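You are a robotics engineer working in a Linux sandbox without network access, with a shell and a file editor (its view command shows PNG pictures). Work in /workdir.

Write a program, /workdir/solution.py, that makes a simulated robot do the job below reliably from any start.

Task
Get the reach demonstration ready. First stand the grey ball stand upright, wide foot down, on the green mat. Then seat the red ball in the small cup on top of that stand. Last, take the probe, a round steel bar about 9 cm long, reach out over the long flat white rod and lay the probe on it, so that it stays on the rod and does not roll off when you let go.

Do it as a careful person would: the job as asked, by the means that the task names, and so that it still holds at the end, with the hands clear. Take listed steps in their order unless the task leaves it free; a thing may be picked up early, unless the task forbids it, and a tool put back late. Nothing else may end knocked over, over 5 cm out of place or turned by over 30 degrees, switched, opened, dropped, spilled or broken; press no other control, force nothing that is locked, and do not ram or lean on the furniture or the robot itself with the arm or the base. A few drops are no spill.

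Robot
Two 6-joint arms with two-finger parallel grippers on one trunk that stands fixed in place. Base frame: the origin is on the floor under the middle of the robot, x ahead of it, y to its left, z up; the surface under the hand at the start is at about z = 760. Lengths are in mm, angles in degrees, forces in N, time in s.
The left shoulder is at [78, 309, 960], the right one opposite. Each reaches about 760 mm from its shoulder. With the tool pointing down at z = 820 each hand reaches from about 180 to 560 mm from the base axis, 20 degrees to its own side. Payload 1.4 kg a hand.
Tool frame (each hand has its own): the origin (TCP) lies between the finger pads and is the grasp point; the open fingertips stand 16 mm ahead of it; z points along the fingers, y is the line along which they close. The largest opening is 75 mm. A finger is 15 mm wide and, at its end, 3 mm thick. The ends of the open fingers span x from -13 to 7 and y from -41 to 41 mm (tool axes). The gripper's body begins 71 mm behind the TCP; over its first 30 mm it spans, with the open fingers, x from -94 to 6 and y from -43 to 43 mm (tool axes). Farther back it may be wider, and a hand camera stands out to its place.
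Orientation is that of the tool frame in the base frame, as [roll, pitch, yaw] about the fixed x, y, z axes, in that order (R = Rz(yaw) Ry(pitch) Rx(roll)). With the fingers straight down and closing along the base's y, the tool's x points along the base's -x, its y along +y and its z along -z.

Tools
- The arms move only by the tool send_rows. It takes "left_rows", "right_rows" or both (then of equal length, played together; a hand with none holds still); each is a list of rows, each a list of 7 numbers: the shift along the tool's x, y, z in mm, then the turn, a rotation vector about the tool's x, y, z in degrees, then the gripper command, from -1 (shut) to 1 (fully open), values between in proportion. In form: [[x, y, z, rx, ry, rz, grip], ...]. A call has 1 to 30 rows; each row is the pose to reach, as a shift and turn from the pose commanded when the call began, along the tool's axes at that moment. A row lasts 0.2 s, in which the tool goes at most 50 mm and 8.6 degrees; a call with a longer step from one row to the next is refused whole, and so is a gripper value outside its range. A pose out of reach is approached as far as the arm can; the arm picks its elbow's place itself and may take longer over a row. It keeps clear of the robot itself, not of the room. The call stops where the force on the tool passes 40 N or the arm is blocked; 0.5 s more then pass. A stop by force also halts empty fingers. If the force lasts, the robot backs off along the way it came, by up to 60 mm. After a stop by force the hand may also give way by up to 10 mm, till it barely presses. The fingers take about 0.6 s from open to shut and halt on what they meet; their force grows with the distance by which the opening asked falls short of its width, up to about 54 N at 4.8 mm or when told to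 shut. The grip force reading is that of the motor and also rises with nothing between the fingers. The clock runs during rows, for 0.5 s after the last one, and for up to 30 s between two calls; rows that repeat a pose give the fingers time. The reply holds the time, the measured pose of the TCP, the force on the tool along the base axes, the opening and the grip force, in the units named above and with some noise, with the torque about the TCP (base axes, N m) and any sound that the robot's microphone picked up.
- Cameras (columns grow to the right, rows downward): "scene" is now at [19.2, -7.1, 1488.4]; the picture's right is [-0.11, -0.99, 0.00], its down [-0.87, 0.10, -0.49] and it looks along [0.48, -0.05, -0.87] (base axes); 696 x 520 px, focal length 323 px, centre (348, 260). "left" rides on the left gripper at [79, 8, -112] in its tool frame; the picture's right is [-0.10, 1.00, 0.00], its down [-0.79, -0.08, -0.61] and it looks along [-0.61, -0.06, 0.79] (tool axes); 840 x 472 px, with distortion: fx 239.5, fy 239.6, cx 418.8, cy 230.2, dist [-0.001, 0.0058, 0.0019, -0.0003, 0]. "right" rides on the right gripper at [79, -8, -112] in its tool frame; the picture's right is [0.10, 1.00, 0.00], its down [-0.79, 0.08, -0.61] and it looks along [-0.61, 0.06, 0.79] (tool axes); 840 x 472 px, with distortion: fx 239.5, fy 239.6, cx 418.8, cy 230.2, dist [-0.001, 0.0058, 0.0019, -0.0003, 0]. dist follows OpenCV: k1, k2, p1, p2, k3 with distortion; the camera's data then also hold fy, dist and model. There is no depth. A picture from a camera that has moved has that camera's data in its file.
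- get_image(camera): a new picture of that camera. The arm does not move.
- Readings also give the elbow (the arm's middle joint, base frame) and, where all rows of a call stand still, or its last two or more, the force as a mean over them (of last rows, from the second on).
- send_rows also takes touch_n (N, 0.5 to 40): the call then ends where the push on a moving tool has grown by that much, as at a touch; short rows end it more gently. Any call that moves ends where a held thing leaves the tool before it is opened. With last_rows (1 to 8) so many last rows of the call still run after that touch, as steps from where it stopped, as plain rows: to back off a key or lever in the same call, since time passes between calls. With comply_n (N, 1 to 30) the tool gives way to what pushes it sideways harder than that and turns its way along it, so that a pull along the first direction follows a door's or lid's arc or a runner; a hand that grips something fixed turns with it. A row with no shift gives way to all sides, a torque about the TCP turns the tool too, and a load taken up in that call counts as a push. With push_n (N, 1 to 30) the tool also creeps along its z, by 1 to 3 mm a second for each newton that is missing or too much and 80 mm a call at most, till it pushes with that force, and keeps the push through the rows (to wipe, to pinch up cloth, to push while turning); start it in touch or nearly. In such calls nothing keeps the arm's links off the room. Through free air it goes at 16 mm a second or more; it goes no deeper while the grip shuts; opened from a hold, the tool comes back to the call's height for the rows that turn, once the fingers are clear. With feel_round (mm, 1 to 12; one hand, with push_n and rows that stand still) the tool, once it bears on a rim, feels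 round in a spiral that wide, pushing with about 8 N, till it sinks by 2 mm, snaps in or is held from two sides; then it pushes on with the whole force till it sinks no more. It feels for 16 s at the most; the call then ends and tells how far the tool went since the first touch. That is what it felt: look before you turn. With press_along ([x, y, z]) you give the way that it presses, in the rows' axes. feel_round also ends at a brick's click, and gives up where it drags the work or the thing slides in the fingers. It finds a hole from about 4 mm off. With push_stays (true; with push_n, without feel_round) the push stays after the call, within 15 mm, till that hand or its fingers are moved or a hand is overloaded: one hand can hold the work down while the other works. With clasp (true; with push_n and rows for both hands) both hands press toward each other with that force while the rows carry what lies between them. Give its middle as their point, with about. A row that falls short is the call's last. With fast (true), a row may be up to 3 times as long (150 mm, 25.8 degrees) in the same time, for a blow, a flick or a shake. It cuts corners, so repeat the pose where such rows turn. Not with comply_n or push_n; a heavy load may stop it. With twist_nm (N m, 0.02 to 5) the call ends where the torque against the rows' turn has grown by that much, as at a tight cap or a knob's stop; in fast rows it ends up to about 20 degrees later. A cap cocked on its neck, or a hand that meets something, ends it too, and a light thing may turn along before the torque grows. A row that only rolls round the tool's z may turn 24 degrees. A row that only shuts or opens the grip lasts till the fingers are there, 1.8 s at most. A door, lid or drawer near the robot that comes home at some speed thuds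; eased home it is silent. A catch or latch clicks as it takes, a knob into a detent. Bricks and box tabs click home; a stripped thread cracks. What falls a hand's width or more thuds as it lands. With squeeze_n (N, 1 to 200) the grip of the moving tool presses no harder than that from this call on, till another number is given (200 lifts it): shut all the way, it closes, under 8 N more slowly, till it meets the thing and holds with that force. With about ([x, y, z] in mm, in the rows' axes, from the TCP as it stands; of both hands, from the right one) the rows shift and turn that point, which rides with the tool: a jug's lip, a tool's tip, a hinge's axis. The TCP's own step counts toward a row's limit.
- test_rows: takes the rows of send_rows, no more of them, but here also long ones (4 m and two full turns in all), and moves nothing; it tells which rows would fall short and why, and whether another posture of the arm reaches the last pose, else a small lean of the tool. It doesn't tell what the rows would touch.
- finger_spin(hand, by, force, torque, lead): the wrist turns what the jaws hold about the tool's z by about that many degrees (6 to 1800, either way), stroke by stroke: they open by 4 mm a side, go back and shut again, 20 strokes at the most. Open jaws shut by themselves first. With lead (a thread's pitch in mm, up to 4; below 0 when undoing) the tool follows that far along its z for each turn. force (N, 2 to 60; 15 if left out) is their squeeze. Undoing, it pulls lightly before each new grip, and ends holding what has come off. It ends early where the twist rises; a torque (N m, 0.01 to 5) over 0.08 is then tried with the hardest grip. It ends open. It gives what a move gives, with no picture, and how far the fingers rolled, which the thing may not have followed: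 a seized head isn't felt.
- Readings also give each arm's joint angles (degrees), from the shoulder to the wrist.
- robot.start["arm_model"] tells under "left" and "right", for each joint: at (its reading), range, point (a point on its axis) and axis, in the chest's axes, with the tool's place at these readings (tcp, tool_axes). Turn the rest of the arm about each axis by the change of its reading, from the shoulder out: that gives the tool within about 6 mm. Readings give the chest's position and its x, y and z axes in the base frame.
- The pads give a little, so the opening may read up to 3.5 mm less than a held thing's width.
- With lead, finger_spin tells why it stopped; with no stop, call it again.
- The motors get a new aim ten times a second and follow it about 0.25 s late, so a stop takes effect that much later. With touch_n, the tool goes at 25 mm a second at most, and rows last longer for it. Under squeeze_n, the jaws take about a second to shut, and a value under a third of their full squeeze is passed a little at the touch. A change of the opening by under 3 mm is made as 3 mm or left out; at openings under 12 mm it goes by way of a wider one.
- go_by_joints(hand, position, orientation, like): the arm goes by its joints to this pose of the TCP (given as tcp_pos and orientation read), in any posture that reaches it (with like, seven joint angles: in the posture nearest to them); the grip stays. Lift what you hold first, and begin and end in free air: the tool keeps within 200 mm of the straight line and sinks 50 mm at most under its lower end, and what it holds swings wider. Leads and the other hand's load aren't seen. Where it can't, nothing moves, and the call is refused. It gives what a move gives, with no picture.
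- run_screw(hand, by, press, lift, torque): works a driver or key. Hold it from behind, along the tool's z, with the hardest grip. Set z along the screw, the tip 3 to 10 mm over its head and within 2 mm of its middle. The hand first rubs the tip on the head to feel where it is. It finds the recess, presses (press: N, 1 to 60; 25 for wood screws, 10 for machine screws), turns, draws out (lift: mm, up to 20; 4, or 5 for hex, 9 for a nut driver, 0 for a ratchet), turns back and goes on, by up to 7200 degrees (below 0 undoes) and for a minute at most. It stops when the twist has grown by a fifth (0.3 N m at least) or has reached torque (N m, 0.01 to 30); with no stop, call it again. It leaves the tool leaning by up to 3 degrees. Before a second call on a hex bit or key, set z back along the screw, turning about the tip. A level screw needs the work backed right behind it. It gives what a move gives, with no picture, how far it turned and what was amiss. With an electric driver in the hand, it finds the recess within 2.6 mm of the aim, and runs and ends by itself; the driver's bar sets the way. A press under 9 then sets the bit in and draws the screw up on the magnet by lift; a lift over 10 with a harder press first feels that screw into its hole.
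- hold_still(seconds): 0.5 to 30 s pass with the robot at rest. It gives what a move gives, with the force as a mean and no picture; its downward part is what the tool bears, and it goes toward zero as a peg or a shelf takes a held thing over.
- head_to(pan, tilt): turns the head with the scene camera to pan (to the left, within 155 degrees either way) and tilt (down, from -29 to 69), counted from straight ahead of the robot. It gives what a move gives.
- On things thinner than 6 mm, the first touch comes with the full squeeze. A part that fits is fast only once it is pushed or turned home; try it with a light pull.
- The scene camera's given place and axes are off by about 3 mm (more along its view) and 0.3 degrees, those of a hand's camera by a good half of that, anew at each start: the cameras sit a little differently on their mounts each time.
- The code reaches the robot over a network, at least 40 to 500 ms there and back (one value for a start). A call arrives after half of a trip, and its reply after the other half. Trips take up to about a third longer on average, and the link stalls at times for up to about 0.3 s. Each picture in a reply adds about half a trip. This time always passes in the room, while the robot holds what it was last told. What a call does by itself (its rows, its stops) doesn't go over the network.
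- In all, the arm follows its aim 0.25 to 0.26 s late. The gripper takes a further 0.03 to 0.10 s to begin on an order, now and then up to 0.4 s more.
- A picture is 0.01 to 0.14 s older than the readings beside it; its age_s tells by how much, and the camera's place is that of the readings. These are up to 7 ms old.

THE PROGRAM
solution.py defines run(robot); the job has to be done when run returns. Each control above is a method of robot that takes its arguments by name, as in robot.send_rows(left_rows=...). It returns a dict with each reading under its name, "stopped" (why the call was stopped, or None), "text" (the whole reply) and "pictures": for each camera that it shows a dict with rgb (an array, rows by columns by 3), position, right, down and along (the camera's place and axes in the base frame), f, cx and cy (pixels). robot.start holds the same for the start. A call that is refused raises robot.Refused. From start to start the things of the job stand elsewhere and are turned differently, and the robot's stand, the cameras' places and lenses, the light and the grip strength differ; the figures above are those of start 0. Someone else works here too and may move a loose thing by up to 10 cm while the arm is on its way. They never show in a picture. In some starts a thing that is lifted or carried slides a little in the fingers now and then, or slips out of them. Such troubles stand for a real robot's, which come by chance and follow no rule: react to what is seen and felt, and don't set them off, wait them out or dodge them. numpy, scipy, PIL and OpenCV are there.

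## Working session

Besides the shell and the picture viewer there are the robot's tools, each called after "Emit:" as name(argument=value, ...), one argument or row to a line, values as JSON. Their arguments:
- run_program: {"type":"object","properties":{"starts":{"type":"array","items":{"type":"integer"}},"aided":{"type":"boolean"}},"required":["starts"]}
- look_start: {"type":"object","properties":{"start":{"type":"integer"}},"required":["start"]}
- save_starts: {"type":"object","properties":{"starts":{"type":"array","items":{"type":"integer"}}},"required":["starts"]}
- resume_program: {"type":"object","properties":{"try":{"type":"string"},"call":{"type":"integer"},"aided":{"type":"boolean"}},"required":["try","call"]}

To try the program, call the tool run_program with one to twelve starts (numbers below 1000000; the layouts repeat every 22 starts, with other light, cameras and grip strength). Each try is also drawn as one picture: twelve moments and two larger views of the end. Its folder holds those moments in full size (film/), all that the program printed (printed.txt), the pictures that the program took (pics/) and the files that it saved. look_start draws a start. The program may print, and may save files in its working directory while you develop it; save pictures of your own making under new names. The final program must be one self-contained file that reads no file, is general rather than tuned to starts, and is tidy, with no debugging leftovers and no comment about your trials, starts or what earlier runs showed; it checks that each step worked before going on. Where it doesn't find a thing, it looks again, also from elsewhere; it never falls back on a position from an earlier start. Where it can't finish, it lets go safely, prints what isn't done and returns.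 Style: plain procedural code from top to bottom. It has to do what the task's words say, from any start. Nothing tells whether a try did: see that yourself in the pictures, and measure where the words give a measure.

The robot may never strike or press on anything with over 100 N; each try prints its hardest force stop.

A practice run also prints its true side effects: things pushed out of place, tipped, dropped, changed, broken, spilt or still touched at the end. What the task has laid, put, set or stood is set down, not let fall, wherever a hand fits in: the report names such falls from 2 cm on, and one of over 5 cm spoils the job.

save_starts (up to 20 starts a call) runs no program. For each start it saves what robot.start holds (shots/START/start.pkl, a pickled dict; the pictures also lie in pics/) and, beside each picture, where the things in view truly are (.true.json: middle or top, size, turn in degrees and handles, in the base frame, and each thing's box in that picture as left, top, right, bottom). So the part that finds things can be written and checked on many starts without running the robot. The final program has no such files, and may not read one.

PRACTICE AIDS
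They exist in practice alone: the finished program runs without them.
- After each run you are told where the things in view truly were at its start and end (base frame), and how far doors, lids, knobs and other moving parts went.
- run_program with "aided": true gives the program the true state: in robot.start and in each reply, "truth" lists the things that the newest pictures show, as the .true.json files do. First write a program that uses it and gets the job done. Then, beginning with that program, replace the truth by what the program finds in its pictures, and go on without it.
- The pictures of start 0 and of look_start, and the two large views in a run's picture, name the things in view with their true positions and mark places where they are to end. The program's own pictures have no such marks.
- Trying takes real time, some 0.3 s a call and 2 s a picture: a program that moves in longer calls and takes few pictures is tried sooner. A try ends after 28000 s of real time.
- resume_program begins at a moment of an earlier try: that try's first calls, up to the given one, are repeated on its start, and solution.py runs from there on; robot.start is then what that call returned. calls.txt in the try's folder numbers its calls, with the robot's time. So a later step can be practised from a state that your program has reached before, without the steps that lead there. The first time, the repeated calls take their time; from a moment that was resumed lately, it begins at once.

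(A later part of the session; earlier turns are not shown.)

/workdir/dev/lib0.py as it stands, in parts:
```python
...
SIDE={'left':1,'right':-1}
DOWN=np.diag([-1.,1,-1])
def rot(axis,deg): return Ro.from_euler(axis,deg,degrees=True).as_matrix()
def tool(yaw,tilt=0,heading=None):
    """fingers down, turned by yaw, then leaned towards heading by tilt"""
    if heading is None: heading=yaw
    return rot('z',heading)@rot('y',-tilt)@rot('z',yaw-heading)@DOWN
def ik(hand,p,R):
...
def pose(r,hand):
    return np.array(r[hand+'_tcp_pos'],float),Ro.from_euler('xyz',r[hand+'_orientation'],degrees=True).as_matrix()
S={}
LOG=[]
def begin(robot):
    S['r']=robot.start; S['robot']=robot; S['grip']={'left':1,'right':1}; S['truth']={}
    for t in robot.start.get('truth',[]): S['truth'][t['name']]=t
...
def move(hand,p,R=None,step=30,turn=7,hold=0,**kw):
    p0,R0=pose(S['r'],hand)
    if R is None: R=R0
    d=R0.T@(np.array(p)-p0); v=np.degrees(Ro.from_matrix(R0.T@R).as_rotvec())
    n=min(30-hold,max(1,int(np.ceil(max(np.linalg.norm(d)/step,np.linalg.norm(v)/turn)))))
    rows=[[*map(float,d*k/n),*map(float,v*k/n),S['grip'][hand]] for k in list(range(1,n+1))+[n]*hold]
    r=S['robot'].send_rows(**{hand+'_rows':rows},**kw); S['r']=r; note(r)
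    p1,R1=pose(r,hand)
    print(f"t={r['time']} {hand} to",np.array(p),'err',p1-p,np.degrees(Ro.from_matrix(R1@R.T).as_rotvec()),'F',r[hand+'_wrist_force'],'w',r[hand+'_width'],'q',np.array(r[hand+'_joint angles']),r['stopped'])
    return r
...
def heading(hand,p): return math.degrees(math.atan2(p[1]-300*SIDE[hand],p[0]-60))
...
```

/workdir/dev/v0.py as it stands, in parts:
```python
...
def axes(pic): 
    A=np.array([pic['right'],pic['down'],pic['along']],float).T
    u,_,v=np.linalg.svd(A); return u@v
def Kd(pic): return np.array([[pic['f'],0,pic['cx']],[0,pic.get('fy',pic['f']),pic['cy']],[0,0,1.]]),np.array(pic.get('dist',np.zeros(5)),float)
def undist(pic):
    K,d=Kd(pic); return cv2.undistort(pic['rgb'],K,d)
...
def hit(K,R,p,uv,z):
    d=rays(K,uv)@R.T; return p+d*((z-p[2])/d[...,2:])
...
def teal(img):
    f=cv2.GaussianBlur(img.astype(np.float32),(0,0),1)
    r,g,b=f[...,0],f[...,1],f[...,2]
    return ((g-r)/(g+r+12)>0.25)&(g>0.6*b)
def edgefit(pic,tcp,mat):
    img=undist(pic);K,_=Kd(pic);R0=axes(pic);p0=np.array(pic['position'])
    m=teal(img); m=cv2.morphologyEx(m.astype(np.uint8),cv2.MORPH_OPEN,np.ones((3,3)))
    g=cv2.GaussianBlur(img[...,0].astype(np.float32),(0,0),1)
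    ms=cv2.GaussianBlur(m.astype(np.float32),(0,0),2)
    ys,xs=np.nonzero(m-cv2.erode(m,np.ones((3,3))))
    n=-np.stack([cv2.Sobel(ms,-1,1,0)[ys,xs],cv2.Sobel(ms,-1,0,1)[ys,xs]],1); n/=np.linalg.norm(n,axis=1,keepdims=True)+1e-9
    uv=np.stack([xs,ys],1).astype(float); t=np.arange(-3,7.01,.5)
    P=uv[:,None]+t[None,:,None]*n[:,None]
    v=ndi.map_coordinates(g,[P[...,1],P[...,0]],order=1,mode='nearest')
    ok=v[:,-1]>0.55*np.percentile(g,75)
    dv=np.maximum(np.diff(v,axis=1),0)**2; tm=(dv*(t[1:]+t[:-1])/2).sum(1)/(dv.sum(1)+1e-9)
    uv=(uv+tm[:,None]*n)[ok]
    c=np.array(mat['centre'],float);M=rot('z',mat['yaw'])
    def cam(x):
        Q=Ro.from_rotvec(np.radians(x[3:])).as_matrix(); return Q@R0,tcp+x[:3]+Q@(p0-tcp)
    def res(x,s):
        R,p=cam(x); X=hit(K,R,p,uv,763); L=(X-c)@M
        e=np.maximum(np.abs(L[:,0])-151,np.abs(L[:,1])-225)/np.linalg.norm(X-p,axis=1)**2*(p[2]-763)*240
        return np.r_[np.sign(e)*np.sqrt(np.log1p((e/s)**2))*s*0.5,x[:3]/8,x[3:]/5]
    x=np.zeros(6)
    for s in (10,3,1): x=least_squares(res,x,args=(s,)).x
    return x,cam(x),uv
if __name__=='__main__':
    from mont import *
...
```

Emit:
run_program(
  starts=[5,1,12],
  aided=true,
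)

```text
start 5: the program ran to its end; ended at 220 s after 158 calls; force stops 0; side effects: none; picture: runs/006_start5/film.png
truly, at the start (base frame, mm): grey ball stand middle [389.0, 150.0, 793.0], turned -90.0 degrees; green grid mat middle [636.0, 10.0, 761.0], turned -90.0 degrees; red ball middle [510.0, -9.0, 775.0], turned 76.0 degrees; ball stand cup top [387.0, 150.0, 819.0], turned -90.0 degrees; steel probe middle [565.0, -261.0, 768.0], turned 125.0 degrees; white rod middle [293.0, -118.0, 764.0], turned 88.0 degrees; blue cube middle [520.0, 600.0, 775.0], turned -79.0 degrees; esc key middle [407.0, -449.0, 793.0], slid to -0.0 (shut 0.0, open 3.0); media web key middle [435.0, -440.0, 793.0], slid to -0.0 (shut 0.0, open 1.0); grave key middle [387.0, -459.0, 791.0], slid to -0.0 (shut 0.0, open 3.0); paper letter x middle [498.0, 237.0, 762.0], turned -90.0 degrees; tab key middle [372.0, -472.0, 790.0], slid to -0.0 (shut 0.0, open 3.0); media mail key middle [443.0, -457.0, 793.0], slid to -0.0 (shut 0.0, open 1.0); caps key middle [356.0, -482.0, 788.0], slid to -0.0 (shut 0.0, open 3.0); one key middle [396.0, -476.0, 791.0], slid to -0.0 (shut 0.0, open 3.0); yellow ball middle [603.0, 480.0, 777.0], turned -90.0 degrees
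truly, at the end (base frame, mm): grey ball stand middle [329.0, 143.0, 791.0], turned -88.0 degrees; green grid mat middle [636.0, 10.0, 761.0], turned -90.0 degrees; red ball middle [510.0, -9.0, 775.0], turned 76.0 degrees; ball stand cup top [329.0, 143.0, 817.0], turned -88.0 degrees; steel probe middle [565.0, -261.0, 768.0], turned 125.0 degrees; white rod middle [293.0, -118.0, 764.0], turned 88.0 degrees; ctrl key middle [321.0, -497.0, 785.0], slid to -0.0 (shut 0.0, open 3.0); shift key middle [342.0, -495.0, 787.0], slid to -0.0 (shut 0.0, open 3.0); fn key middle [333.0, -521.0, 785.0], slid to -0.0 (shut 0.0, open 3.0); caps key middle [356.0, -482.0, 788.0], slid to -0.0 (shut 0.0, open 3.0); alt key middle [344.0, -542.0, 785.0], slid to -0.0 (shut 0.0, open 3.0); letter z key middle [355.0, -523.0, 787.0], slid to -0.0 (shut 0.0, open 3.0); letter a key middle [368.0, -506.0, 788.0], slid to -0.0 (shut 0.0, open 3.0); tab key middle [372.0, -472.0, 790.0], slid to -0.0 (shut 0.0, open 3.0); letter x key middle [364.0, -540.0, 787.0], slid to -0.0 (shut 0.0, open 3.0); letter q key middle [383.0, -493.0, 790.0], slid to -0.0 (shut 0.0, open 3.0)
truly, parts that move: esc key slides from 0 (shut) to 3 (open) mm: -0 at the start, -0 to -0 on the way, -0 at the end; media web key slides from 0 (shut) to 1 (open) mm: -0 at the start, -0 to -0 on the way, -0 at the end; grave key slides from 0 (shut) to 3 (open) mm: -0 at the start, -0 to -0 on the way, -0 at the end; tab key slides from 0 (shut) to 3 (open) mm: -0 at the start, -0 to -0 on the way, -0 at the end; media mail key slides from 0 (shut) to 1 (open) mm: -0 at the start, -0 to -0 on the way, -0 at the end; caps key slides from 0 (shut) to 3 (open) mm: -0 at the start, -0 to -0 on the way, -0 at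 the end; one key slides from 0 (shut) to 3 (open) mm: -0 at the start, -0 to -0 on the way, -0 at the end; shift key slides from 0 (shut) to 3 (open) mm: -0 at the start, -0 to -0 on the way, -0 at the end
.1  0.1  1.2] F [3.3, 3.1, -1.1] w 75.2 q [ 36.8   9.2   0.  115.3  27.5  94.9 -11.7] None
t=187.1 right to [373.5 -96.5 925.8] err [-3.3 -2.5 -4.8] [-0.4  0.7  0.1] F [0.2, 1.6, -2.6] w 75.2 q [ 36.6   7.6   0.  112.   33.1  95.3 -10.9] None
t=188.3 right to [373.5 -96.5 900.8] err [ 2.9  1.5 12.1] [ 1.  -1.1 -0.1] F [-1.1, -1.3, 2.2] w 75.2 q [ 36.5   8.    0.  114.1  28.4  95.3 -10.7] None
t=190.0 right to [359.9 -75.6 900.8] err [-0.3 -2.7 -3.8] [-0.2  0.5 -0.4] F [-1.7, -1.1, 1.4] w 75.2 q [ 40.6  10.2   0.  114.7  27.9  97.4  -6.8] None
t=191.1 right to [373.5 -96.5 900.8] err [-0.5  1.4 -3.8] [-0.5  0.3 -0.2] F [1.6, 2.3, 0.7] w 75.2 q [ 37.1  10.2   0.  114.8  27.6  96.  -10.4] None
t=193.8 right to [362.   66.  895.7] err [ 1.9 -0.7  7.7] [ 0.5 -1.   0.1] F [1.6, 2.1, 0.6] w 75.2 q [47.2 43.5  0.  61.6 60.5 87.5 23.6] None
t=197.0 right to [580.  -89.7 887.1] err [-0.8  2.1 -1.3] [-0.3  0.4 -0.1] F [-13.7, -4.2, -1.9] w 75.2 q [20.2 57.5  0.  42.2 54.  81.4 -5.7] None
t=201.0 right to [493.9 -22.4 902.8] err [ -0.8  -2.1 -10.1] [-0.   0.8 -0.2] F [11.1, 8.6, 1.2] w 75.2 q [ 38.   47.8   0.   58.2  59.7  93.  -69. ] None
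t=203.4 right to [378.2 -72.9 910. ] err [0.4 0.2 3. ] [-0.  -0.2  0.6] F [4.8, 4.7, 0.5] w 75.2 q [ 42.2  15.7   0.  103.9  40.2  94.5 -48.6] None
t=205.1 right to [378.2 -72.9 935. ] err [-2.4 -2.3 -4.7] [-0.5  0.6  0.2] F [-1.6, -2.1, -2.6] w 75.2 q [ 42.1  14.7   0.  100.8  45.1  94.3 -48.1] None
t=206.2 right to [378.2 -72.9 910. ] err [ 2.6  1.9 11.6] [ 1.1 -1.1 -0.3] F [0.2, 0.4, 3.0] w 75.2 q [ 42.1  14.7   0.  103.3  40.4  94.5 -47.6] None
t=207.9 right to [363.6 -52.6 910. ] err [ 0.4 -0.6 -1.9] [0.  0.1 0.4] F [-0.7, 0.5, 1.2] w 75.2 q [ 46.   16.8   0.  103.5  40.   95.6 -44.7] None
t=209.0 right to [378.2 -72.9 910. ] err [-0.7  0.6 -4.3] [-0.9  0.3 -0.4] F [1.7, 2.4, 0.6] w 75.2 q [ 42.6  16.9   0.  103.9  40.   95.1 -47.3] None
t=211.2 right to [374.6 -33.6 918.1] err [-0.  -2.3  4.1] [ 0.3 -0.5  0.1] F [-6.9, -7.3, -2.9] w 75.2 q [ 43.1  35.8   0.   70.1  68.5  91.4 -23.9] None
t=213.5 right to [350.3  57.  891.7] err [-0.6  1.   0.7] [ 0.6 -0.1 -0.1] F [-4.8, -6.4, -2.3] w 75.2 q [50.1 53.3  0.  46.5 75.2 89.3  7.1] None
t=216.8 right to [ 400. -195.  960.] err [ 3.1  1.7 -6.8] [-0.8  0.9  0. ] F [2.7, 1.4, -0.8] w 75.2 q [17.6 20.7  0.  85.3 65.1 90.1 -2.5] None
t=220.1 right to [ 230 -480 1000] err [-2.4  2.7 -1. ] [ 0.2 -0.5 -0.2] F [-2.3, 3.1, -3.5] w 75.2 q [-45.2   3.1   0.   97.   79.7  89.5 -10. ] None

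start 1: the program ran to its end; ended at 173 s after 158 calls; force stops 0; side effects: none; picture: runs/006_start1/film.png
truly, at the start (base frame, mm): grey ball stand middle [389.0, 200.0, 793.0], turned -90.0 degrees; green grid mat middle [636.0, 60.0, 761.0], turned -90.0 degrees; red ball middle [547.0, 38.0, 775.0], turned 64.0 degrees; ball stand cup top [387.0, 200.0, 819.0], turned -90.0 degrees; steel probe middle [452.0, -170.0, 768.0], turned 41.0 degrees; white rod middle [274.0, -72.0, 764.0], turned -93.0 degrees; paper letter x middle [498.0, 287.0, 762.0], turned -90.0 degrees; esc key middle [407.0, -399.0, 793.0], slid to -0.0 (shut 0.0, open 3.0); media web key middle [435.0, -390.0, 793.0], slid to -0.0 (shut 0.0, open 1.0); grave key middle [387.0, -409.0, 791.0], slid to -0.0 (shut 0.0, open 3.0); tab key middle [372.0, -422.0, 790.0], slid to -0.0 (shut 0.0, open 3.0); media mail key middle [443.0, -407.0, 793.0], slid to -0.0 (shut 0.0, open 1.0); caps key middle [356.0, -432.0, 788.0], slid to -0.0 (shut 0.0, open 3.0); one key middle [396.0, -426.0, 791.0], slid to -0.0 (shut 0.0, open 3.0); shift key middle [342.0, -445.0, 787.0], slid to -0.0 (shut 0.0, open 3.0); ctrl key middle [321.0, -447.0, 785.0], slid to -0.0 (shut 0.0, open 3.0)
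truly, at the end (base frame, mm): grey ball stand middle [389.0, 200.0, 793.0], turned -90.0 degrees; green grid mat middle [636.0, 60.0, 761.0], turned -90.0 degrees; red ball middle [547.0, 38.0, 775.0], turned 64.0 degrees; ball stand cup top [387.0, 200.0, 819.0], turned -90.0 degrees; steel probe middle [452.0, -170.0, 768.0], turned 41.0 degrees; white rod middle [274.0, -72.0, 764.0], turned -93.0 degrees; ctrl key middle [321.0, -447.0, 785.0], slid to -0.0 (shut 0.0, open 3.0); fn key middle [333.0, -471.0, 785.0], slid to -0.0 (shut 0.0, open 3.0); shift key middle [342.0, -445.0, 787.0], slid to -0.0 (shut 0.0, open 3.0); alt key middle [344.0, -492.0, 785.0], slid to -0.0 (shut 0.0, open 3.0); letter z key middle [355.0, -473.0, 787.0], slid to -0.0 (shut 0.0, open 3.0); caps key middle [356.0, -432.0, 788.0], slid to -0.0 (shut 0.0, open 3.0); letter x key middle [364.0, -490.0, 787.0], slid to -0.0 (shut 0.0, open 3.0); letter a key middle [368.0, -456.0, 788.0], slid to -0.0 (shut 0.0, open 3.0); letter s key middle [377.0, -473.0, 788.0], slid to -0.0 (shut 0.0, open 3.0); tab key middle [372.0, -422.0, 790.0], slid to -0.0 (shut 0.0, open 3.0)
truly, parts that move: esc key slides from 0 (shut) to 3 (open) mm: -0 at the start, -0 to -0 on the way, -0 at the end; media web key slides from 0 (shut) to 1 (open) mm: -0 at the start, -0 to -0 on the way, -0 at the end; grave key slides from 0 (shut) to 3 (open) mm: -0 at the start, -0 to -0 on the way, -0 at the end; tab key slides from 0 (shut) to 3 (open) mm: -0 at the start, -0 to -0 on the way, -0 at the end; media mail key slides from 0 (shut) to 1 (open) mm: -0 at the start, -0 to -0 on the way, -0 at the end; caps key slides from 0 (shut) to 3 (open) mm: -0 at the start, -0 to -0 on the way, -0 at the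 end; one key slides from 0 (shut) to 3 (open) mm: -0 at the start, -0 to -0 on the way, -0 at the end; shift key slides from 0 (shut) to 3 (open) mm: -0 at the start, -0 to -0 on the way, -0 at the end
5.5 881. ] err [ -5.4   2.7 -11.5] [-0.8  1.6  0.1] F [3.7, 3.8, -0.1] w 74.9 q [40.6 33.7  0.  85.9 41.9 93.9 -5.9] None
t=145.7 right to [412.4 -25.5 906. ] err [-1.1 -1.9 -3.7] [-0.1  0.2  0.2] F [-1.2, -0.6, -3.4] w 74.9 q [40.  30.8  0.  83.  46.2 94.  -6.7] None
t=146.4 right to [412.4 -25.5 881. ] err [ 3.2  1.1 12.9] [ 0.8 -1.1  0. ] F [3.1, 2.1, 1.9] w 74.9 q [39.9 30.9  0.  85.2 42.2 94.1 -6.6] None
t=147.3 right to [397.   -5.7 881. ] err [ 2.3 -1.1  2.1] [ 0.4 -0.5 -0.2] F [0.7, 0.6, 2.7] w 74.9 q [43.1 32.1  0.  85.6 41.6 95.2 -3.4] None
t=148.0 right to [412.4 -25.5 881. ] err [-2.   1.9 -1.3] [-0.3 -0.1 -0.2] F [1.4, 2.0, 1.2] w 74.9 q [40.6 32.2  0.  86.2 41.5 94.6 -5.9] None
t=149.0 right to [442.2  -8.5 886.4] err [-1.  -1.3 -3.1] [-0.4 -0.2  0.2] F [-8.4, -3.3, -1.9] w 74.9 q [ 34.9  37.1   0.   78.   42.3  79.7 -12.9] None
t=152.1 right to [448.5 -29.4 885.2] err [0.6 0.9 0.6] [0.2 0.3 0.6] F [-8.9, -3.8, -0.4] w 74.9 q [29.5 49.1  0.  56.3 68.8 87.4 57.8] None
t=156.2 right to [517.8  20.2 883.5] err [ -0.3  -6.4 -13.8] [-1.5  1.8 -1. ] F [6.2, 4.9, 2.4] w 74.9 q [ 39.2  63.6   0.   34.1  63.8  95.3 -44.7] None
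t=158.4 right to [377.6 171.6 881.7] err [0.7 0.5 6.1] [ 0.  -1.3  0.2] F [-4.5, -7.4, -1.9] w 74.9 q [ 58.3  55.1   0.   47.2  49.8  89.5 -33.3] None
t=159.2 right to [377.6 171.6 906.7] err [0.8 3.2 8.6] [ 1.6 -1.1  0.4] F [-6.0, -9.3, -2.7] w 74.9 q [ 58.1  54.9   0.   41.5  54.4  88.4 -33.2] None
t=160.2 right to [377.6 171.6 881.7] err [-2.3 -1.4 -1.4] [-0.2  0.5 -0.1] F [2.9, 4.9, 2.1] w 74.9 q [ 58.1  55.8   0.   47.1  50.4  88.3 -32.6] None
t=161.0 right to [356.8 185.6 881.7] err [ 2.1 -2.3  0.6] [0.2 0.4 0. ] F [-5.2, -9.8, -1.5] w 74.9 q [ 60.3  56.3   0.   45.9  50.6  89.2 -30.7] None
t=161.8 right to [377.6 171.6 881.7] err [-2.8  3.5  1.1] [ 0.1 -0.2 -0.1] F [4.7, 7.6, 2.0] w 74.9 q [ 58.5  56.1   0.   46.1  50.3  88.8 -32.4] None
t=165.1 right to [457.2 -18.5 880. ] err [1.5 0.8 0.9] [-0.3 -0.3  0.4] F [-7.5, -4.7, -1.2] w 74.9 q [34.2 54.4  0.  46.8 69.2 93.6 26.5] None
t=167.7 right to [419.9  76.2 889.4] err [  3.1  -4.5 -12. ] [-1.2  1.3 -0.8] F [3.1, 4.8, 0.0] w 74.9 q [ 47.5  45.2   0.   66.1  44.3  89.9 -22.2] None
t=170.1 right to [ 400. -170.  960.] err [-1.7  2.9 -4. ] [0.3 0.  0.9] F [-1.2, 1.2, -2.5] w 74.9 q [21.3 20.4  0.  84.9 64.5 89.8  0.5] None
t=173.1 right to [ 230 -480 1000] err [-1.2  1.7  2.7] [ 0.5 -0.8 -0.4] F [-2.6, 4.2, -2.9] w 74.9 q [-45.4   3.5   0.   95.8  80.4  89.1 -10. ] None

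start 12: the program ran to its end; ended at 225 s after 158 calls; force stops 0; side effects: none; picture: runs/006_start12/film.png
truly, at the start (base frame, mm): grey ball stand middle [389.0, 150.0, 793.0], turned -90.0 degrees; green grid mat middle [636.0, 10.0, 761.0], turned -90.0 degrees; red ball middle [465.0, -57.0, 775.0], turned 30.0 degrees; ball stand cup top [387.0, 150.0, 819.0], turned -90.0 degrees; steel probe middle [509.0, -212.0, 768.0], turned 170.0 degrees; white rod middle [270.0, -76.0, 764.0], turned 106.0 degrees; blue cube middle [520.0, 600.0, 775.0], turned -79.0 degrees; esc key middle [407.0, -449.0, 793.0], slid to -0.0 (shut 0.0, open 3.0); media web key middle [435.0, -440.0, 793.0], slid to -0.0 (shut 0.0, open 1.0); grave key middle [387.0, -459.0, 791.0], slid to -0.0 (shut 0.0, open 3.0); paper letter x middle [498.0, 237.0, 762.0], turned -90.0 degrees; tab key middle [372.0, -472.0, 790.0], slid to -0.0 (shut 0.0, open 3.0); media mail key middle [443.0, -457.0, 793.0], slid to -0.0 (shut 0.0, open 1.0); yellow ball middle [603.0, 480.0, 777.0], turned -90.0 degrees; yellow cube middle [540.0, 655.0, 775.0], turned -88.0 degrees; caps key middle [356.0, -482.0, 788.0], slid to -0.0 (shut 0.0, open 3.0)
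truly, at the end (base frame, mm): grey ball stand middle [389.0, 150.0, 793.0], turned -90.0 degrees; green grid mat middle [636.0, 10.0, 761.0], turned -90.0 degrees; red ball middle [465.0, -57.0, 775.0], turned 30.0 degrees; ball stand cup top [387.0, 150.0, 819.0], turned -90.0 degrees; steel probe middle [509.0, -212.0, 768.0], turned 170.0 degrees; white rod middle [270.0, -76.0, 764.0], turned 106.0 degrees; ctrl key middle [321.0, -497.0, 785.0], slid to -0.0 (shut 0.0, open 3.0); fn key middle [333.0, -521.0, 785.0], slid to -0.0 (shut 0.0, open 3.0); shift key middle [342.0, -495.0, 787.0], slid to -0.0 (shut 0.0, open 3.0); caps key middle [356.0, -482.0, 788.0], slid to -0.0 (shut 0.0, open 3.0); alt key middle [344.0, -542.0, 785.0], slid to -0.0 (shut 0.0, open 3.0); letter z key middle [355.0, -523.0, 787.0], slid to -0.0 (shut 0.0, open 3.0); letter a key middle [368.0, -506.0, 788.0], slid to -0.0 (shut 0.0, open 3.0); tab key middle [372.0, -472.0, 790.0], slid to -0.0 (shut 0.0, open 3.0); letter x key middle [364.0, -540.0, 787.0], slid to -0.0 (shut 0.0, open 3.0); letter q key middle [383.0, -493.0, 790.0], slid to -0.0 (shut 0.0, open 3.0)
truly, parts that move: esc key slides from 0 (shut) to 3 (open) mm: -0 at the start, -0 to -0 on the way, -0 at the end; media web key slides from 0 (shut) to 1 (open) mm: -0 at the start, -0 to -0 on the way, -0 at the end; grave key slides from 0 (shut) to 3 (open) mm: -0 at the start, -0 to -0 on the way, -0 at the end; tab key slides from 0 (shut) to 3 (open) mm: -0 at the start, -0 to -0 on the way, -0 at the end; media mail key slides from 0 (shut) to 1 (open) mm: -0 at the start, -0 to -0 on the way, -0 at the end; caps key slides from 0 (shut) to 3 (open) mm: -0 at the start, -0 to -0 on the way, -0 at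 the end; one key slides from 0 (shut) to 3 (open) mm: -0 at the start, -0 to -0 on the way, -0 at the end; shift key slides from 0 (shut) to 3 (open) mm: -0 at the start, -0 to -0 on the way, -0 at the end
1 1. ] F [3.2, 1.8, 0.6] w 75.0 q [ 36.9   9.2   0.  114.5  28.1  94.7 -11.3] None
t=190.7 right to [373.5 -96.5 925.8] err [-4.2 -3.  -5.7] [-0.5  1.   0.2] F [-1.9, -0.2, -3.4] w 75.0 q [ 36.6   7.7   0.  112.   33.3  95.2 -10.8] None
t=191.8 right to [373.5 -96.5 900.8] err [ 3.1  2.3 12.9] [ 0.7 -1.4 -0. ] F [2.9, 1.7, 2.7] w 75.0 q [ 36.8   8.    0.  114.1  28.3  95.7 -10.8] None
t=193.6 right to [359.9 -75.6 900.8] err [-0.5 -2.3 -2.6] [ 0.1  0.2 -0.3] F [1.3, 0.0, 2.7] w 75.0 q [ 40.6   9.8   0.  115.   27.7  97.3  -6.8] None
t=194.7 right to [373.5 -96.5 900.8] err [-0.5  0.5 -2.9] [-0.6  0.1 -0.4] F [-1.9, -1.5, 0.9] w 75.0 q [ 37.1   9.9   0.  114.9  27.7  96.2 -10.2] None
t=197.6 right to [362.   66.  895.7] err [ 1.9 -3.2  1.5] [ 0.  -0.5  0.2] F [-8.6, -9.7, -2.4] w 75.0 q [47.  44.   0.  62.2 60.2 87.3 23.2] None
t=201.0 right to [580.  -89.7 887.1] err [-2.8  1.2  0.6] [-0.4  0.2 -0.5] F [-13.7, -4.3, -2.7] w 75.0 q [20.2 56.2  0.  44.3 53.1 81.7 -5.4] None
t=204.9 right to [493.9 -22.4 902.8] err [  0.5  -1.2 -10.7] [0.1 1.1 0.2] F [-0.9, -1.5, -1.0] w 75.0 q [ 37.9  48.2   0.   57.6  59.9  92.6 -69.4] None
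t=207.5 right to [378.2 -72.9 910. ] err [ 1.4 -0.   2.8] [ 0.3 -0.1  0.6] F [3.4, 1.2, 1.2] w 75.0 q [ 41.9  15.7   0.  103.9  40.1  94.1 -48.8] None
t=209.2 right to [378.2 -72.9 935. ] err [-2.4 -0.9 -4.8] [-0.5  0.3 -0.1] F [-2.9, -3.3, -3.3] w 75.0 q [ 42.4  14.8   0.  100.8  44.8  94.7 -47.7] None
t=210.3 right to [378.2 -72.9 910. ] err [ 1.6  2.  10.4] [ 0.9 -1.1 -0.1] F [1.3, 2.6, 2.1] w 75.0 q [ 42.3  14.7   0.  103.6  40.2  94.6 -47.7] None
t=212.0 right to [363.6 -52.6 910. ] err [-0.7 -2.   0. ] [ 0.1 -0.  -0. ] F [-1.0, -1.3, 2.7] w 75.0 q [ 45.9  16.3   0.  103.6  40.2  95.6 -44.3] None
t=213.1 right to [378.2 -72.9 910. ] err [-0.5  1.6 -1.9] [-0.4 -0.  -0.3] F [1.2, 0.9, 1.1] w 75.0 q [ 42.6  16.4   0.  104.   39.8  95.  -47.3] None
t=215.5 right to [374.6 -33.6 918.1] err [ 0.7 -3.2  0.8] [-0.3 -0.3  0.2] F [-8.5, -7.4, -2.4] w 75.0 q [ 43.   36.4   0.   69.9  68.6  91.7 -24.1] None
t=217.9 right to [350.3  57.  891.7] err [-0.2  0.6  1.5] [0.3 0.  0.1] F [-8.3, -11.3, -2.9] w 75.0 q [50.1 53.8  0.  45.3 76.2 89.4  6.9] None
t=221.2 right to [ 400. -195.  960.] err [ 1.4  2.6 -5.8] [-0.6  0.8 -0.3] F [-0.9, 0.0, -1.4] w 75.0 q [17.7 20.3  0.  85.6 65.1 90.  -1.9] None
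t=224.5 right to [ 230 -480 1000] err [-1.3  0.2 -0.5] [ 0.4 -0.6  0.4] F [-2.0, 2.9, -2.5] w 75.0 q [-45.4   3.8   0.   96.2  79.8  89.2 -10.8] None
```

```bash
cd /workdir/dev; cat > v1.py <<'E'
from v0 import *
PITCH=10.04
def ridges(img):
    f=img.astype(np.float32); g=np.log(f[...,1]+f[...,2]+15)
    m=cv2.erode(teal(img).astype(np.uint8),np.ones((5,5)))>0
    s=1.0
    gx,gy,xx,xy,yy=[ndi.gaussian_filter(g,s,order=o) for o in ((0,1),(1,0),(0,2),(1,1),(2,0))]
    root=np.hypot((xx-yy)/2,xy); lam=(xx+yy)/2-root; other=lam+2*root
    a=0.5*np.arctan2(2*xy,xx-yy)+np.pi/2; nx,ny=np.cos(a),np.sin(a)
    t=-(gx*nx+gy*ny)/np.minimum(lam,-1e-6)
    ok=m&(lam<-0.015)&(np.abs(t)<0.55)&(np.abs(other)<0.35*-lam)
    ys,xs=np.nonzero(ok)
    n=np.stack([nx[ok],ny[ok]],1)
    return np.stack([xs,ys],1)+n*t[ok][:,None],n
def gridfit(pic,tcp,mat):
    x,_,uv=edgefit(pic,tcp,mat)
    img=undist(pic);K,_=Kd(pic);R0=axes(pic);p0=np.array(pic['position'])
    c=np.array(mat['centre'],float);M=rot('z',mat['yaw'])
    g,n=ridges(img); k=np.random.default_rng(0).permutation(len(g))[:2500]; g,n=g[k],n[k]
    def cam(x):
        Q=Ro.from_rotvec(np.radians(x[3:])).as_matrix(); return Q@R0,tcp+x[:3]+Q@(p0-tcp)
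    def loc(x,q): R,p=cam(x); return ((hit(K,R,p,q,763)-c)@M)[:,:2]
    for s in (2,1,.5,.4):
        L=loc(x,g); T=loc(x,g+n[:,::-1]*[1,-1])-L; T/=np.linalg.norm(T,axis=1,keepdims=True)
        ax=np.argmin(np.abs(T),1); i=np.arange(len(g)); sc=np.abs((loc(x,g+n)-L)[i,ax])
        ok=(np.abs(T[i,ax])<0.2)&(sc<2)
        off=np.array([0,.5])[ax]; tgt=(np.round(L[i,ax]/PITCH-off)+off)*PITCH
        def res(x):
            R,p=cam(x); X=hit(K,R,p,uv,763); Le=(X-c)@M
            e=np.maximum(np.abs(Le[:,0])-151,np.abs(Le[:,1])-225)/np.linalg.norm(X-p,axis=1)**2*(p[2]-763)*240
            e=np.r_[e*.3,((loc(x,g)[i,ax]-tgt)/sc)[ok]]
            return np.r_[np.sign(e)*np.sqrt(np.log1p((e/s)**2))*s,x[:3]/8,x[3:]/5]
        o=least_squares(res,x); x=o.x
    e=((loc(x,g)[i,ax]-tgt)/sc)[ok]
    return x,cam(x),(ok.sum(),np.mean(np.abs(e)<.6) if ok.any() else 0,np.median(np.abs(e)) if ok.any() else 9)
if __name__=='__main__':
    import sys
    np.set_printoptions(precision=1,suppress=True)
    out={}
    for s in (5,1,12):
        L=pickle.load(open(f'../runs/006_start{s}/log.pkl','rb')); out[s]=[]
        last=None
        for k,l in enumerate(L[1:]):
            tcp,Rt=pose(l['r'],l['cam']); mat=l['truth']['green grid mat']
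            st=l['truth']['grey ball stand']['centre']
            if st!=last: print('stand',s,k,l['r']['time'],st,tcp); last=st
            x,(R,p),q=gridfit(l['pic'],tcp,mat)
            if s==5 and k<14: print(l['cam'],l['tag'],x,q[0],round(q[1],2),round(q[2],2),np.array(l['r'][l['cam']+'_joint angles']))
            out[s].append(dict(cam=l['cam'],tag=l['tag'],x=x,q=q,r=l['r'],pic={a:b for a,b in l['pic'].items() if a!='rgb'}))
    pickle.dump(out,open('fits.pkl','wb'))
E
time python3 v1.py
```

```text
stand 5 0 13.1 [389.0, 150.0, 793.0] [364.1  28.6 921.5]
left a [ 2.2 14.  -8.7  3.2  3.6 -1.1] 1827 0.98 0.12 [ 37.3  11.    0.  109.9  32.7  93.3  70.8]
left a [ 1.6 11.6 -0.9  2.6  3.9 -1.3] 2176 1.0 0.1 [33.3 50.1  0.  54.8 66.6 92.4 22.8]
left a [-0.7  7.7 -3.5  1.7  4.1 -1.3] 1458 0.97 0.15 [ 17.6   5.4   0.  118.4  37.8  78.4  45.3]
left a [ -6.   12.5 -31.4 -44.   -0.5   5.7] 564 0.16 2.35 [ 43.8  52.4   0.   47.9  75.6  89.6 -56.6]
left down [ -3.5  15.9 -37.6 -42.5   0.6   4.3] 743 0.18 2.37 [ 44.   55.5   0.   46.3  78.2  90.2 -57.2]
left side [ -8.5  13.1 -41.4 -42.8  -0.6   6.4] 642 0.14 2.57 [ 43.7  53.2   0.   48.6  74.8  90.1 -58. ]
left a [-3.8 10.2 -6.7  2.3  3.8 -1.3] 2112 0.99 0.08 [ 23.3  59.2   0.   33.9  64.3  82.1 -10.2]
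left a [ 1.2  6.8 -3.   1.9  3.8 -1.4] 1826 0.95 0.12 [20.  31.7  0.  80.3 43.  90.8 31.2]
left a [ 5.9 12.5 -7.3  3.5  3.2 -1.2] 2059 0.97 0.1 [ 46.3  31.    0.   85.1  42.6 101.  -65.1]
left a [ 2.5  6.8 -8.5  2.5  4.  -1.4] 2037 0.98 0.11 [ 26.7  49.8   0.   57.8  41.8 101.  -59.6]
left down [ 1.5  6.5 -8.2  2.4  4.  -1.4] 2070 0.98 0.12 [ 26.1  51.8   0.   56.2  43.2 101.  -58.9]
left side [ 2.6  8.5 -9.6  2.4  4.1 -1.2] 2065 0.98 0.12 [ 25.9  51.1   0.   58.   41.7 100.5 -59.6]
left a [ 1.8 12.7 -6.1  2.9  4.  -1.1] 2172 0.99 0.08 [ 31.2  49.7   0.   52.   55.  101.7   1.4]
left a [-16.    9.5 -76.3   5.1 -39.9   1.9] 430 0.29 1.39 [37.8 37.5  0.  76.5 57.7 86.2 41.6]
stand 5 39 137.7 [329.0, 143.0, 791.0] [389.8 124.1 875.4]
stand 1 0 13.4 [389.0, 200.0, 793.0] [429.4 186.  899.1]
stand 12 0 13.2 [389.0, 150.0, 793.0] [363.5  28.9 920.5]
real	0m29.399s
user	0m51.590s
sys	0m1.551s
```

```bash
cd /workdir/dev; cat > m1.py <<'E'
from v0 import *
from lib0 import SIDE,DOWN
np.set_printoptions(precision=2,suppress=True,linewidth=170)
def chain(hand,q):
    s=SIDE[hand]
    steps=[([60,300*s,960],'z',-s*q[0]),([20,0,0],'y',q[1]),([0,0,264],'y',q[3]-90),([245,0,60],'y',q[4]-90),([0,0,-74],'x',s*(q[5]-90)),([0,0,0],'z',s*q[6])]
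    p=np.zeros(3);R=np.eye(3);P=[];A=[]
    for d,a,t in steps:
        p=p+R@d;P.append(p);A.append(R[:,'xyz'.index(a)]);R=R@rot(a,t)
    return np.array(P),np.array(A),p+R@[-44,0,-166.3],R@DOWN
F=pickle.load(open('fits.pkl','rb'))
for s in F:
  for h in SIDE:
    D=[f for f in F[s] if f['cam']==h and f['q'][1]>0.88 and f['q'][0]>700]
    def design(f,kind):
        P,A,t,R=chain(h,f['r'][h+'_joint angles'])
        J=np.r_[np.radians(np.cross(A,t-P)).T,A.T]
        cols=[J]
        if 'm' in kind: cols.append(np.r_[R,np.zeros((3,3))]); cols.append(np.r_[np.zeros((3,3)),R][:,:2])
        if 'g' in kind:
            ms=[((P[1]+P[2])/2,1.4,2),((P[2]+P[3])/2,1.0,3),((P[3]+P[4])/2,.45,4),(P[4]+R@[0,0,20],.4,5),(t+R@[-40,0,-90],.7,6)]
            tau=np.array([sum(m*9.81e-3*np.cross(c-P[j],[0,0,-1])@A[j] for c,m,n in ms if n>j) for j in range(6)])
            cols.append((J*tau)[:,1:5])
        if 'b' in kind: cols.append(np.r_[np.eye(3),np.zeros((3,3))]); 
        return np.concatenate(cols,1)
    W=np.array([1,1,1,4,4,4])
    print(s,h,len(D),'mean',np.mean([f['x'] for f in D],0),'sd',np.std([f['x'] for f in D],0))
    for kind in ('','m','mg','mgb'):
        X=np.concatenate([design(f,kind)*W[:,None] for f in D]);y=np.concatenate([f['x']*W for f in D])
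        b=np.linalg.solve(X.T@X+1e-2*np.eye(X.shape[1]),X.T@y); e=(y-X@b).reshape(-1,6)/W
        print('   ',kind.ljust(3),'rms',np.sqrt((e**2).mean(0)),'par',b)
E
python3 m1.py
```

```text
5 left 27 mean [ 1.56 11.04 -5.93  2.64  3.79 -1.21] sd [1.87 2.59 2.85 0.48 0.26 0.12]
        rms [2.05 3.34 2.21 0.25 0.32 0.13] par [ 1.21  3.22 -4.89  6.01 -0.49 -2.41]
    m   rms [1.86 2.69 1.26 0.15 0.21 0.13] par [ 1.18  1.9  -4.1   6.6  -0.76 -2.36 -3.89  0.    7.29 -0.34 -0.02]
    mg  rms [1.67 2.65 1.08 0.17 0.19 0.13] par [ 1.19  2.5  -3.59  6.05 -0.78 -2.37 -3.35  0.27  7.32 -0.38  0.06 -0.05 -0.12  1.07  1.5 ]
    mgb rms [0.89 0.9  0.89 0.07 0.12 0.12] par [  0.28  -1.31   1.66   5.53  -0.43  -1.52  -0.89   0.33  -4.25  -0.28  -0.12   0.09  -0.45   0.54   0.51  18.15  -1.22 -11.17]
5 right 29 mean [-5.23  1.    1.45 -2.08 -2.5   1.5 ] sd [17.28  2.9   2.32  0.27  0.35  0.33]
        rms [17.19  2.99  1.84  0.35  0.44  0.25] par [ 1.58 -0.76  0.93 -0.3  -3.06  1.01]
    m   rms [15.86  2.27  2.61  0.29  0.3   0.22] par [  2.07   1.29  -0.14  -1.49  -3.2    0.44   7.66  -5.58 -11.51  -0.06  -0.12]
    mg  rms [15.15  2.61  2.27  0.49  0.71  0.26] par [  2.04   1.05   8.12  -1.47  -2.79   0.44   5.    -5.99  -8.32   0.19  -1.14   0.03  -1.68   3.57 -10.89]
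    mgb rms [14.14  3.05  2.52  0.51  0.61  0.27] par [  1.68  -4.65  15.89   7.29  -2.76   0.78   3.66  -5.22 -24.55   0.04  -1.07   0.29  -4.34   5.08 -13.45   5.03   6.74 -65.88]
1 left 30 mean [0.4  3.85 0.05 0.52 1.1  3.81] sd [1.46 1.97 1.28 0.55 0.56 0.19]
        rms [0.96 1.49 0.6  0.15 0.17 0.18] par [ 0.18  0.65 -1.27  1.84  1.21  3.52]
    m   rms [0.73 1.37 0.72 0.15 0.12 0.17] par [ 0.26  0.97 -1.29  1.48  1.09  3.44  0.82 -0.28 -2.38 -0.15  0.08]
    mg  rms [0.68 1.36 0.67 0.15 0.1  0.17] par [ 0.25  0.79 -0.28  1.43  1.1   3.44  0.94 -0.23 -1.2  -0.15  0.1   0.01 -0.21  0.55  0.82]
    mgb rms [0.53 0.96 0.47 0.07 0.07 0.17] par [-0.4  -0.82  0.43  1.39  1.32  4.06  0.11  0.62 -0.75 -0.09  0.07  0.06 -0.11  0.4   1.11  5.62  2.06 -1.47]
1 right 31 mean [ 2.37 -8.06 -7.77 -2.64  1.83  2.24] sd [2.99 3.06 4.16 0.7  0.57 0.14]
        rms [2.43 3.62 4.07 0.53 0.55 0.16] par [-0.8   2.11 -2.36  3.13  0.44  3.08]
    m   rms [2.45 3.26 4.01 0.54 0.57 0.16] par [-0.91  1.89 -2.84  3.75  0.54  3.19  1.81  0.77  3.63  0.13  0.06]
    mg  rms [2.28 3.21 3.44 0.52 0.51 0.15] par [-0.88  4.95 -8.41  3.55  0.54  3.16  2.4   0.24  2.47  0.17  0.01 -0.24  0.93  0.66  1.17]
    mgb rms [1.71 2.24 3.37 0.44 0.5  0.16] par [ 0.18  2.5  -8.77  1.92  0.14  2.17  2.13 -0.19  1.58  0.06 -0.14 -0.19  1.81 -0.74  1.45 12.69  0.32  5.36]
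12 left 25 mean [ 1.09  5.21 -3.03  1.9   0.53 -4.76] sd [2.97 2.4  1.5  0.7  0.61 0.16]
        rms [1.62 1.93 1.13 0.14 0.14 0.16] par [ 0.47  1.1  -1.4   1.6  -0.65 -5.48]
    m   rms [1.33 1.47 0.79 0.13 0.1  0.15] par [ 0.35  0.62 -1.26  1.98 -0.7  -5.33 -1.86  1.2   3.26 -0.09  0.01]
    mg  rms [1.29 1.46 0.8  0.13 0.07 0.15] par [ 0.36  0.37 -1.18  1.85 -0.74 -5.34 -1.71  1.27  4.59 -0.15  0.08  0.   -0.01  0.44  1.18]
    mgb rms [0.57 1.03 0.82 0.1  0.08 0.15] par [ 0.36 -1.57  1.64  1.09 -0.73 -5.34 -0.76  1.15 -0.51 -0.12 -0.05  0.07 -0.11  0.22  0.47  7.45 -3.89 -2.96]
12 right 30 mean [-4.22  3.81  3.59  1.12 -1.15  0.16] sd [9.04 1.19 1.6  0.14 0.28 0.22]
        rms [9.45 2.08 2.24 0.26 0.39 0.21] par [ 0.62 -1.2   1.21 -1.24  0.05 -0.44]
    m   rms [8.88 2.17 1.89 0.28 0.34 0.2 ] par [  0.87   0.35   1.38  -2.79  -0.08  -0.73   1.71  -2.91 -12.38  -0.06  -0.42]
    mg  rms [8.62 2.22 1.8  0.27 0.48 0.22] par [ 0.84 -1.17  3.79 -2.53  0.06 -0.7   0.87 -2.77 -6.9   0.07 -0.59  0.09 -0.49  1.69 -2.8 ]
    mgb rms [7.77 1.6  1.82 0.24 0.35 0.22] par [  0.37  -2.07   5.72   2.64   0.11  -0.25  -0.26  -1.6  -17.79  -0.09  -0.44   0.15  -1.87   2.28  -4.89  -3.24   0.84 -36.56]
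```

```bash
cd /workdir/dev; cat > m2.py <<'E'
from v0 import *
np.set_printoptions(precision=1,suppress=True,linewidth=170)
F=pickle.load(open('fits.pkl','rb'))
for s,h in ((1,'right'),(5,'left')):
    for f in F[s]:
        if f['cam']==h and f['q'][1]>0.88 and f['q'][0]>700:
            q=np.array(f['r'][h+'_joint angles']); H=rot('z',q[0]*(1 if h=='right' else -1)); 
            print(f['tag'].ljust(4),'pos',H.T@f['x'][:3],'rot',H.T@f['x'][3:],np.round(q[[0,1,3,4,5,6]]).astype(int))
    print()
E
python3 m2.py
```

```text
a    pos [-4.1 -8.1 -8.8] rot [-0.7  3.6  2.2] [ 41  42  61  51 100   6]
a    pos [-2.7 -4.3 -9.1] rot [-1.1  2.5  2.2] [ 35  20 104  29  75  53]
a    pos [-4.  -6.4 -5.8] rot [-0.4  3.   2.1] [35 30 81 54 92 31]
a    pos [ -4.2 -11.1  -9.1] rot [-0.6  3.8  2. ] [ 51  41  76  38 104 -21]
down pos [ -4.4 -10.7  -9.3] rot [-0.6  3.9  2.2] [ 51  40  76  38 104 -21]
side pos [-4.1 -8.5 -9.2] rot [-0.6  3.9  2.4] [ 51  41  77  38 104 -20]
a    pos [-2.8 -4.  -8.4] rot [-1.   2.6  2.2] [31 48 62 48 80 49]
a    pos [-4.4 -9.2 -6.9] rot [0.  3.3 2.1] [ 42  51  49  69  90 -46]
a    pos [ -6.2  -9.3 -10. ] rot [-0.6  3.6  2.2] [54 40 72 49 96 49]
a    pos [ -3.6  -4.4 -10.7] rot [-1.1  3.   2.2] [38 53 49 54 87 69]
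down pos [ -4.6  -4.4 -10.5] rot [-0.9  3.2  2.3] [38 57 46 56 87 70]
side pos [ -4.3  -4.4 -11.1] rot [-1.   3.2  2.3] [38 55 47 55 87 70]
a    pos [ -3.7  -4.  -11.8] rot [-0.9  3.7  2.3] [ 36  45  69  40 100  63]
a    pos [ -5.6 -11.8 -10.3] rot [-0.7  3.2  2. ] [ 58  54  46  61  84 -49]
a    pos [-3.3 -8.7 -8.6] rot [-0.5  4.   2.4] [ 53  17 111  28 105 -50]
a    pos [-4.8 -5.7 -7.5] rot [-0.8  3.3  2.4] [45 39 73 52 94 62]
down pos [-4.9 -6.4 -7.8] rot [-0.7  3.3  2.3] [45 40 72 52 93 63]
side pos [-5.4 -5.7 -8.1] rot [-0.7  3.4  2.4] [46 41 73 52 93 64]
a    pos [-3.  -8.7 -8.1] rot [-0.3  3.8  2.2] [ 48  25  94  38 102 -52]
a    pos [-4.4 -5.1 -6.1] rot [-0.6  3.   2.4] [38 39 62 63 91 16]
a    pos [-5.  -9.3 -3.7] rot [-0.2  3.1  2. ] [46 41 72 60 89 16]
a    pos [-4.1 -6.2 -7.5] rot [-0.3  3.3  2.4] [41 34 86 42 94 -6]
down pos [-3.5 -6.2 -6.9] rot [-0.5  3.2  2.5] [40 31 85 42 94 -7]
side pos [-3.8 -6.4 -6.8] rot [-0.5  3.2  2.4] [41 32 86 42 95 -6]
a    pos [-2.9 -6.2 -7.5] rot [-0.9  2.6  2.1] [ 35  37  78  42  80 -13]
a    pos [-3.5 -2.8 -3.9] rot [-0.3  2.8  2.4] [30 49 56 69 87 58]
a    pos [  7.2 -10.1  11.7] rot [-0.4 -0.4  2.1] [ 39  64  34  64  95 -45]
a    pos [ -6.1 -11.4 -12.9] rot [-0.9  3.6  2.2] [ 58  55  47  50  90 -33]
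side pos [ -6.   -8.6 -11.4] rot [-0.8  3.5  2.2] [ 58  56  46  50  89 -32]
a    pos [-4.5 -5.  -5. ] rot [-0.2  3.1  2.4] [34 54 47 69 94 26]
a    pos [-12.1 -17.6  -9.9] rot [-0.7  3.4  2. ] [ 48  45  66  44  90 -22]

a    pos [-6.7 12.5 -8.7] rot [ 0.4  4.9 -1.1] [ 37  11 110  33  93  71]
a    pos [-5.  10.6 -0.9] rot [ 0.   4.7 -1.3] [33 50 55 67 92 23]
a    pos [-3.   7.1 -3.5] rot [ 0.3  4.4 -1.3] [ 18   5 118  38  78  45]
a    pos [-7.5  7.9 -6.7] rot [ 0.6  4.4 -1.3] [ 23  59  34  64  82 -10]
a    pos [-1.2  6.8 -3. ] rot [ 0.5  4.2 -1.4] [20 32 80 43 91 31]
a    pos [-5.  12.9 -7.3] rot [ 0.1  4.7 -1.2] [ 46  31  85  43 101 -65]
a    pos [-0.8  7.2 -8.5] rot [ 0.4  4.7 -1.4] [ 27  50  58  42 101 -60]
down pos [-1.5  6.5 -8.2] rot [ 0.4  4.7 -1.4] [ 26  52  56  43 101 -59]
side pos [-1.4  8.8 -9.6] rot [ 0.4  4.7 -1.2] [ 26  51  58  42 100 -60]
a    pos [-5.  11.8 -6.1] rot [ 0.4  4.9 -1.1] [ 31  50  52  55 102   1]
a    pos [-4.6 13.  -8.7] rot [ 0.6  4.6 -1.1] [30 36 76 43 79 62]
down pos [-4.5 12.9 -9.1] rot [ 0.5  4.6 -1.1] [31 36 74 44 79 63]
side pos [-4.2 12.7 -8.1] rot [ 0.6  4.5 -1.1] [30 36 75 44 79 63]
a    pos [-3.1  8.5  2. ] rot [-0.2  4.3 -1.2] [26 22 99 59 90 57]
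a    pos [-7.2 12.7 -4.1] rot [ 0.   4.9 -1.1] [37 33 83 51 94 74]
a    pos [-5.6 10.4 -8. ] rot [ 0.6  4.8 -1.3] [32 40 71 44 89 62]
a    pos [-6.3 13.4 -6.6] rot [ 0.4  4.8 -1. ] [35 47 56 54 90 38]
down pos [-6.7 12.5 -6.9] rot [ 0.4  4.8 -1.1] [35 49 55 55 92 38]
side pos [-6.6 12.9 -7.5] rot [ 0.4  4.9 -1.1] [35 48 55 55 91 38]
a    pos [-5.1 12.4 -8. ] rot [ 0.6  4.5 -1.1] [ 35  50  47  54  88 -23]
a    pos [-5.  10.1 -2.8] rot [ 0.3  4.5 -1.4] [31 24 91 50 90 28]
a    pos [-3.2  7.2 -6.4] rot [ 0.5  4.6 -1.3] [26 22 94 34 96 -6]
a    pos [-4.   8.1 -4.3] rot [ 0.5  4.5 -1.3] [24 27 86 45 88 34]
down pos [-3.8  8.2 -4.2] rot [ 0.5  4.6 -1.3] [23 28 84 46 87 34]
side pos [-3.7 10.  -4.3] rot [ 0.4  4.6 -1.1] [23 29 84 46 87 33]
a    pos [-4.  12.8 -8.5] rot [ 0.3  4.5 -1.1] [ 42  38  73  41  95 -64]
a    pos [-4.9  8.3 -1.9] rot [ 0.1  4.8 -1.3] [27 42 59 68 95 38]
```

```bash
cd /workdir/dev; cat >> lib0.py <<'E'
def fk(hand,q):
    s=SIDE[hand]
    steps=[([60,300*s,960],'z',-s*q[0]),([20,0,0],'y',q[1]),([0,0,264],'y',q[3]-90),([245,0,60],'y',q[4]-90),([0,0,-74],'x',s*(q[5]-90)),([0,0,0],'z',s*q[6])]
    p=np.zeros(3);R=np.eye(3)
    for d,a,t in steps: p=p+R@d;R=R@rot(a,t)
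    return p+R@[-44,0,-166.3],R@DOWN
import builtins
_OUT=[]
def print(*a): _OUT.append(' '.join(map(str,a)))
def save(): pickle.dump(LOG,open('log.pkl','wb')); open('out.txt','w').write('\n'.join(_OUT))
E
cat > e3.py <<'E'
def run(robot):
    begin(robot)
    for h in SIDE: move(h,[230,480*SIDE[h],1000],tool(35*SIDE[h]))
    rng=np.random.default_rng(0)
    for h,p,t in (('right',[560,-100,900],26),('left',[400,200,920],0)):
        p=np.array(p,float); R=tool(heading(h,p),t)
        r=robot.go_by_joints(hand=h,position=list(p),orientation=list(Ro.from_matrix(R).as_euler('xyz',degrees=True)))
        q0=ik(h,p,R); qc=q0.copy()
        LOG.append((h,'go',qc.copy(),np.array(r[h+'_joint angles']),r['time'],pose(r,h),r[h+'_wrist_force']))
        def to(q,n=1,hold=0,tag=''):
            p0,R0=fk(h,qc); rows=[]
            for k in list(range(1,n+1))+[n]*hold:
                p1,R1=fk(h,qc+(q-qc)*k/n)
                rows.append([*map(float,R0.T@(p1-p0)),*map(float,np.degrees(Ro.from_matrix(R0.T@R1).as_rotvec())),1])
            r=robot.send_rows(**{h+'_rows':rows}); qc[:]=q
            LOG.append((h,tag,qc.copy(),np.array(r[h+'_joint angles']),r['time'],pose(r,h),r[h+'_wrist_force']))
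        to(q0,1,5,'hold')
        m=np.array([1,1,0,-1,1,1,1.])
        for d in list(np.arange(.3,2.5,.3))+list(np.arange(2.1,-2.5,-.3))+list(np.arange(-2.1,.1,.3)): to(q0+m*d,tag='sweep')
        for k in range(25):
            to(q0+m*rng.uniform(-2.5,2.5,7),n=[1,3,6][k%3],tag='rand%d'%[1,3,6][k%3])
            if k%5==0: to(qc.copy(),1,8,'hold')
        S['r']=robot.go_by_joints(hand=h,position=[230,480*SIDE[h],1000],orientation=list(Ro.from_matrix(tool(35*SIDE[h])).as_euler('xyz',degrees=True)))
    save()
E
cat lib0.py e3.py > ../solution.py
```

```text
(no output)
```

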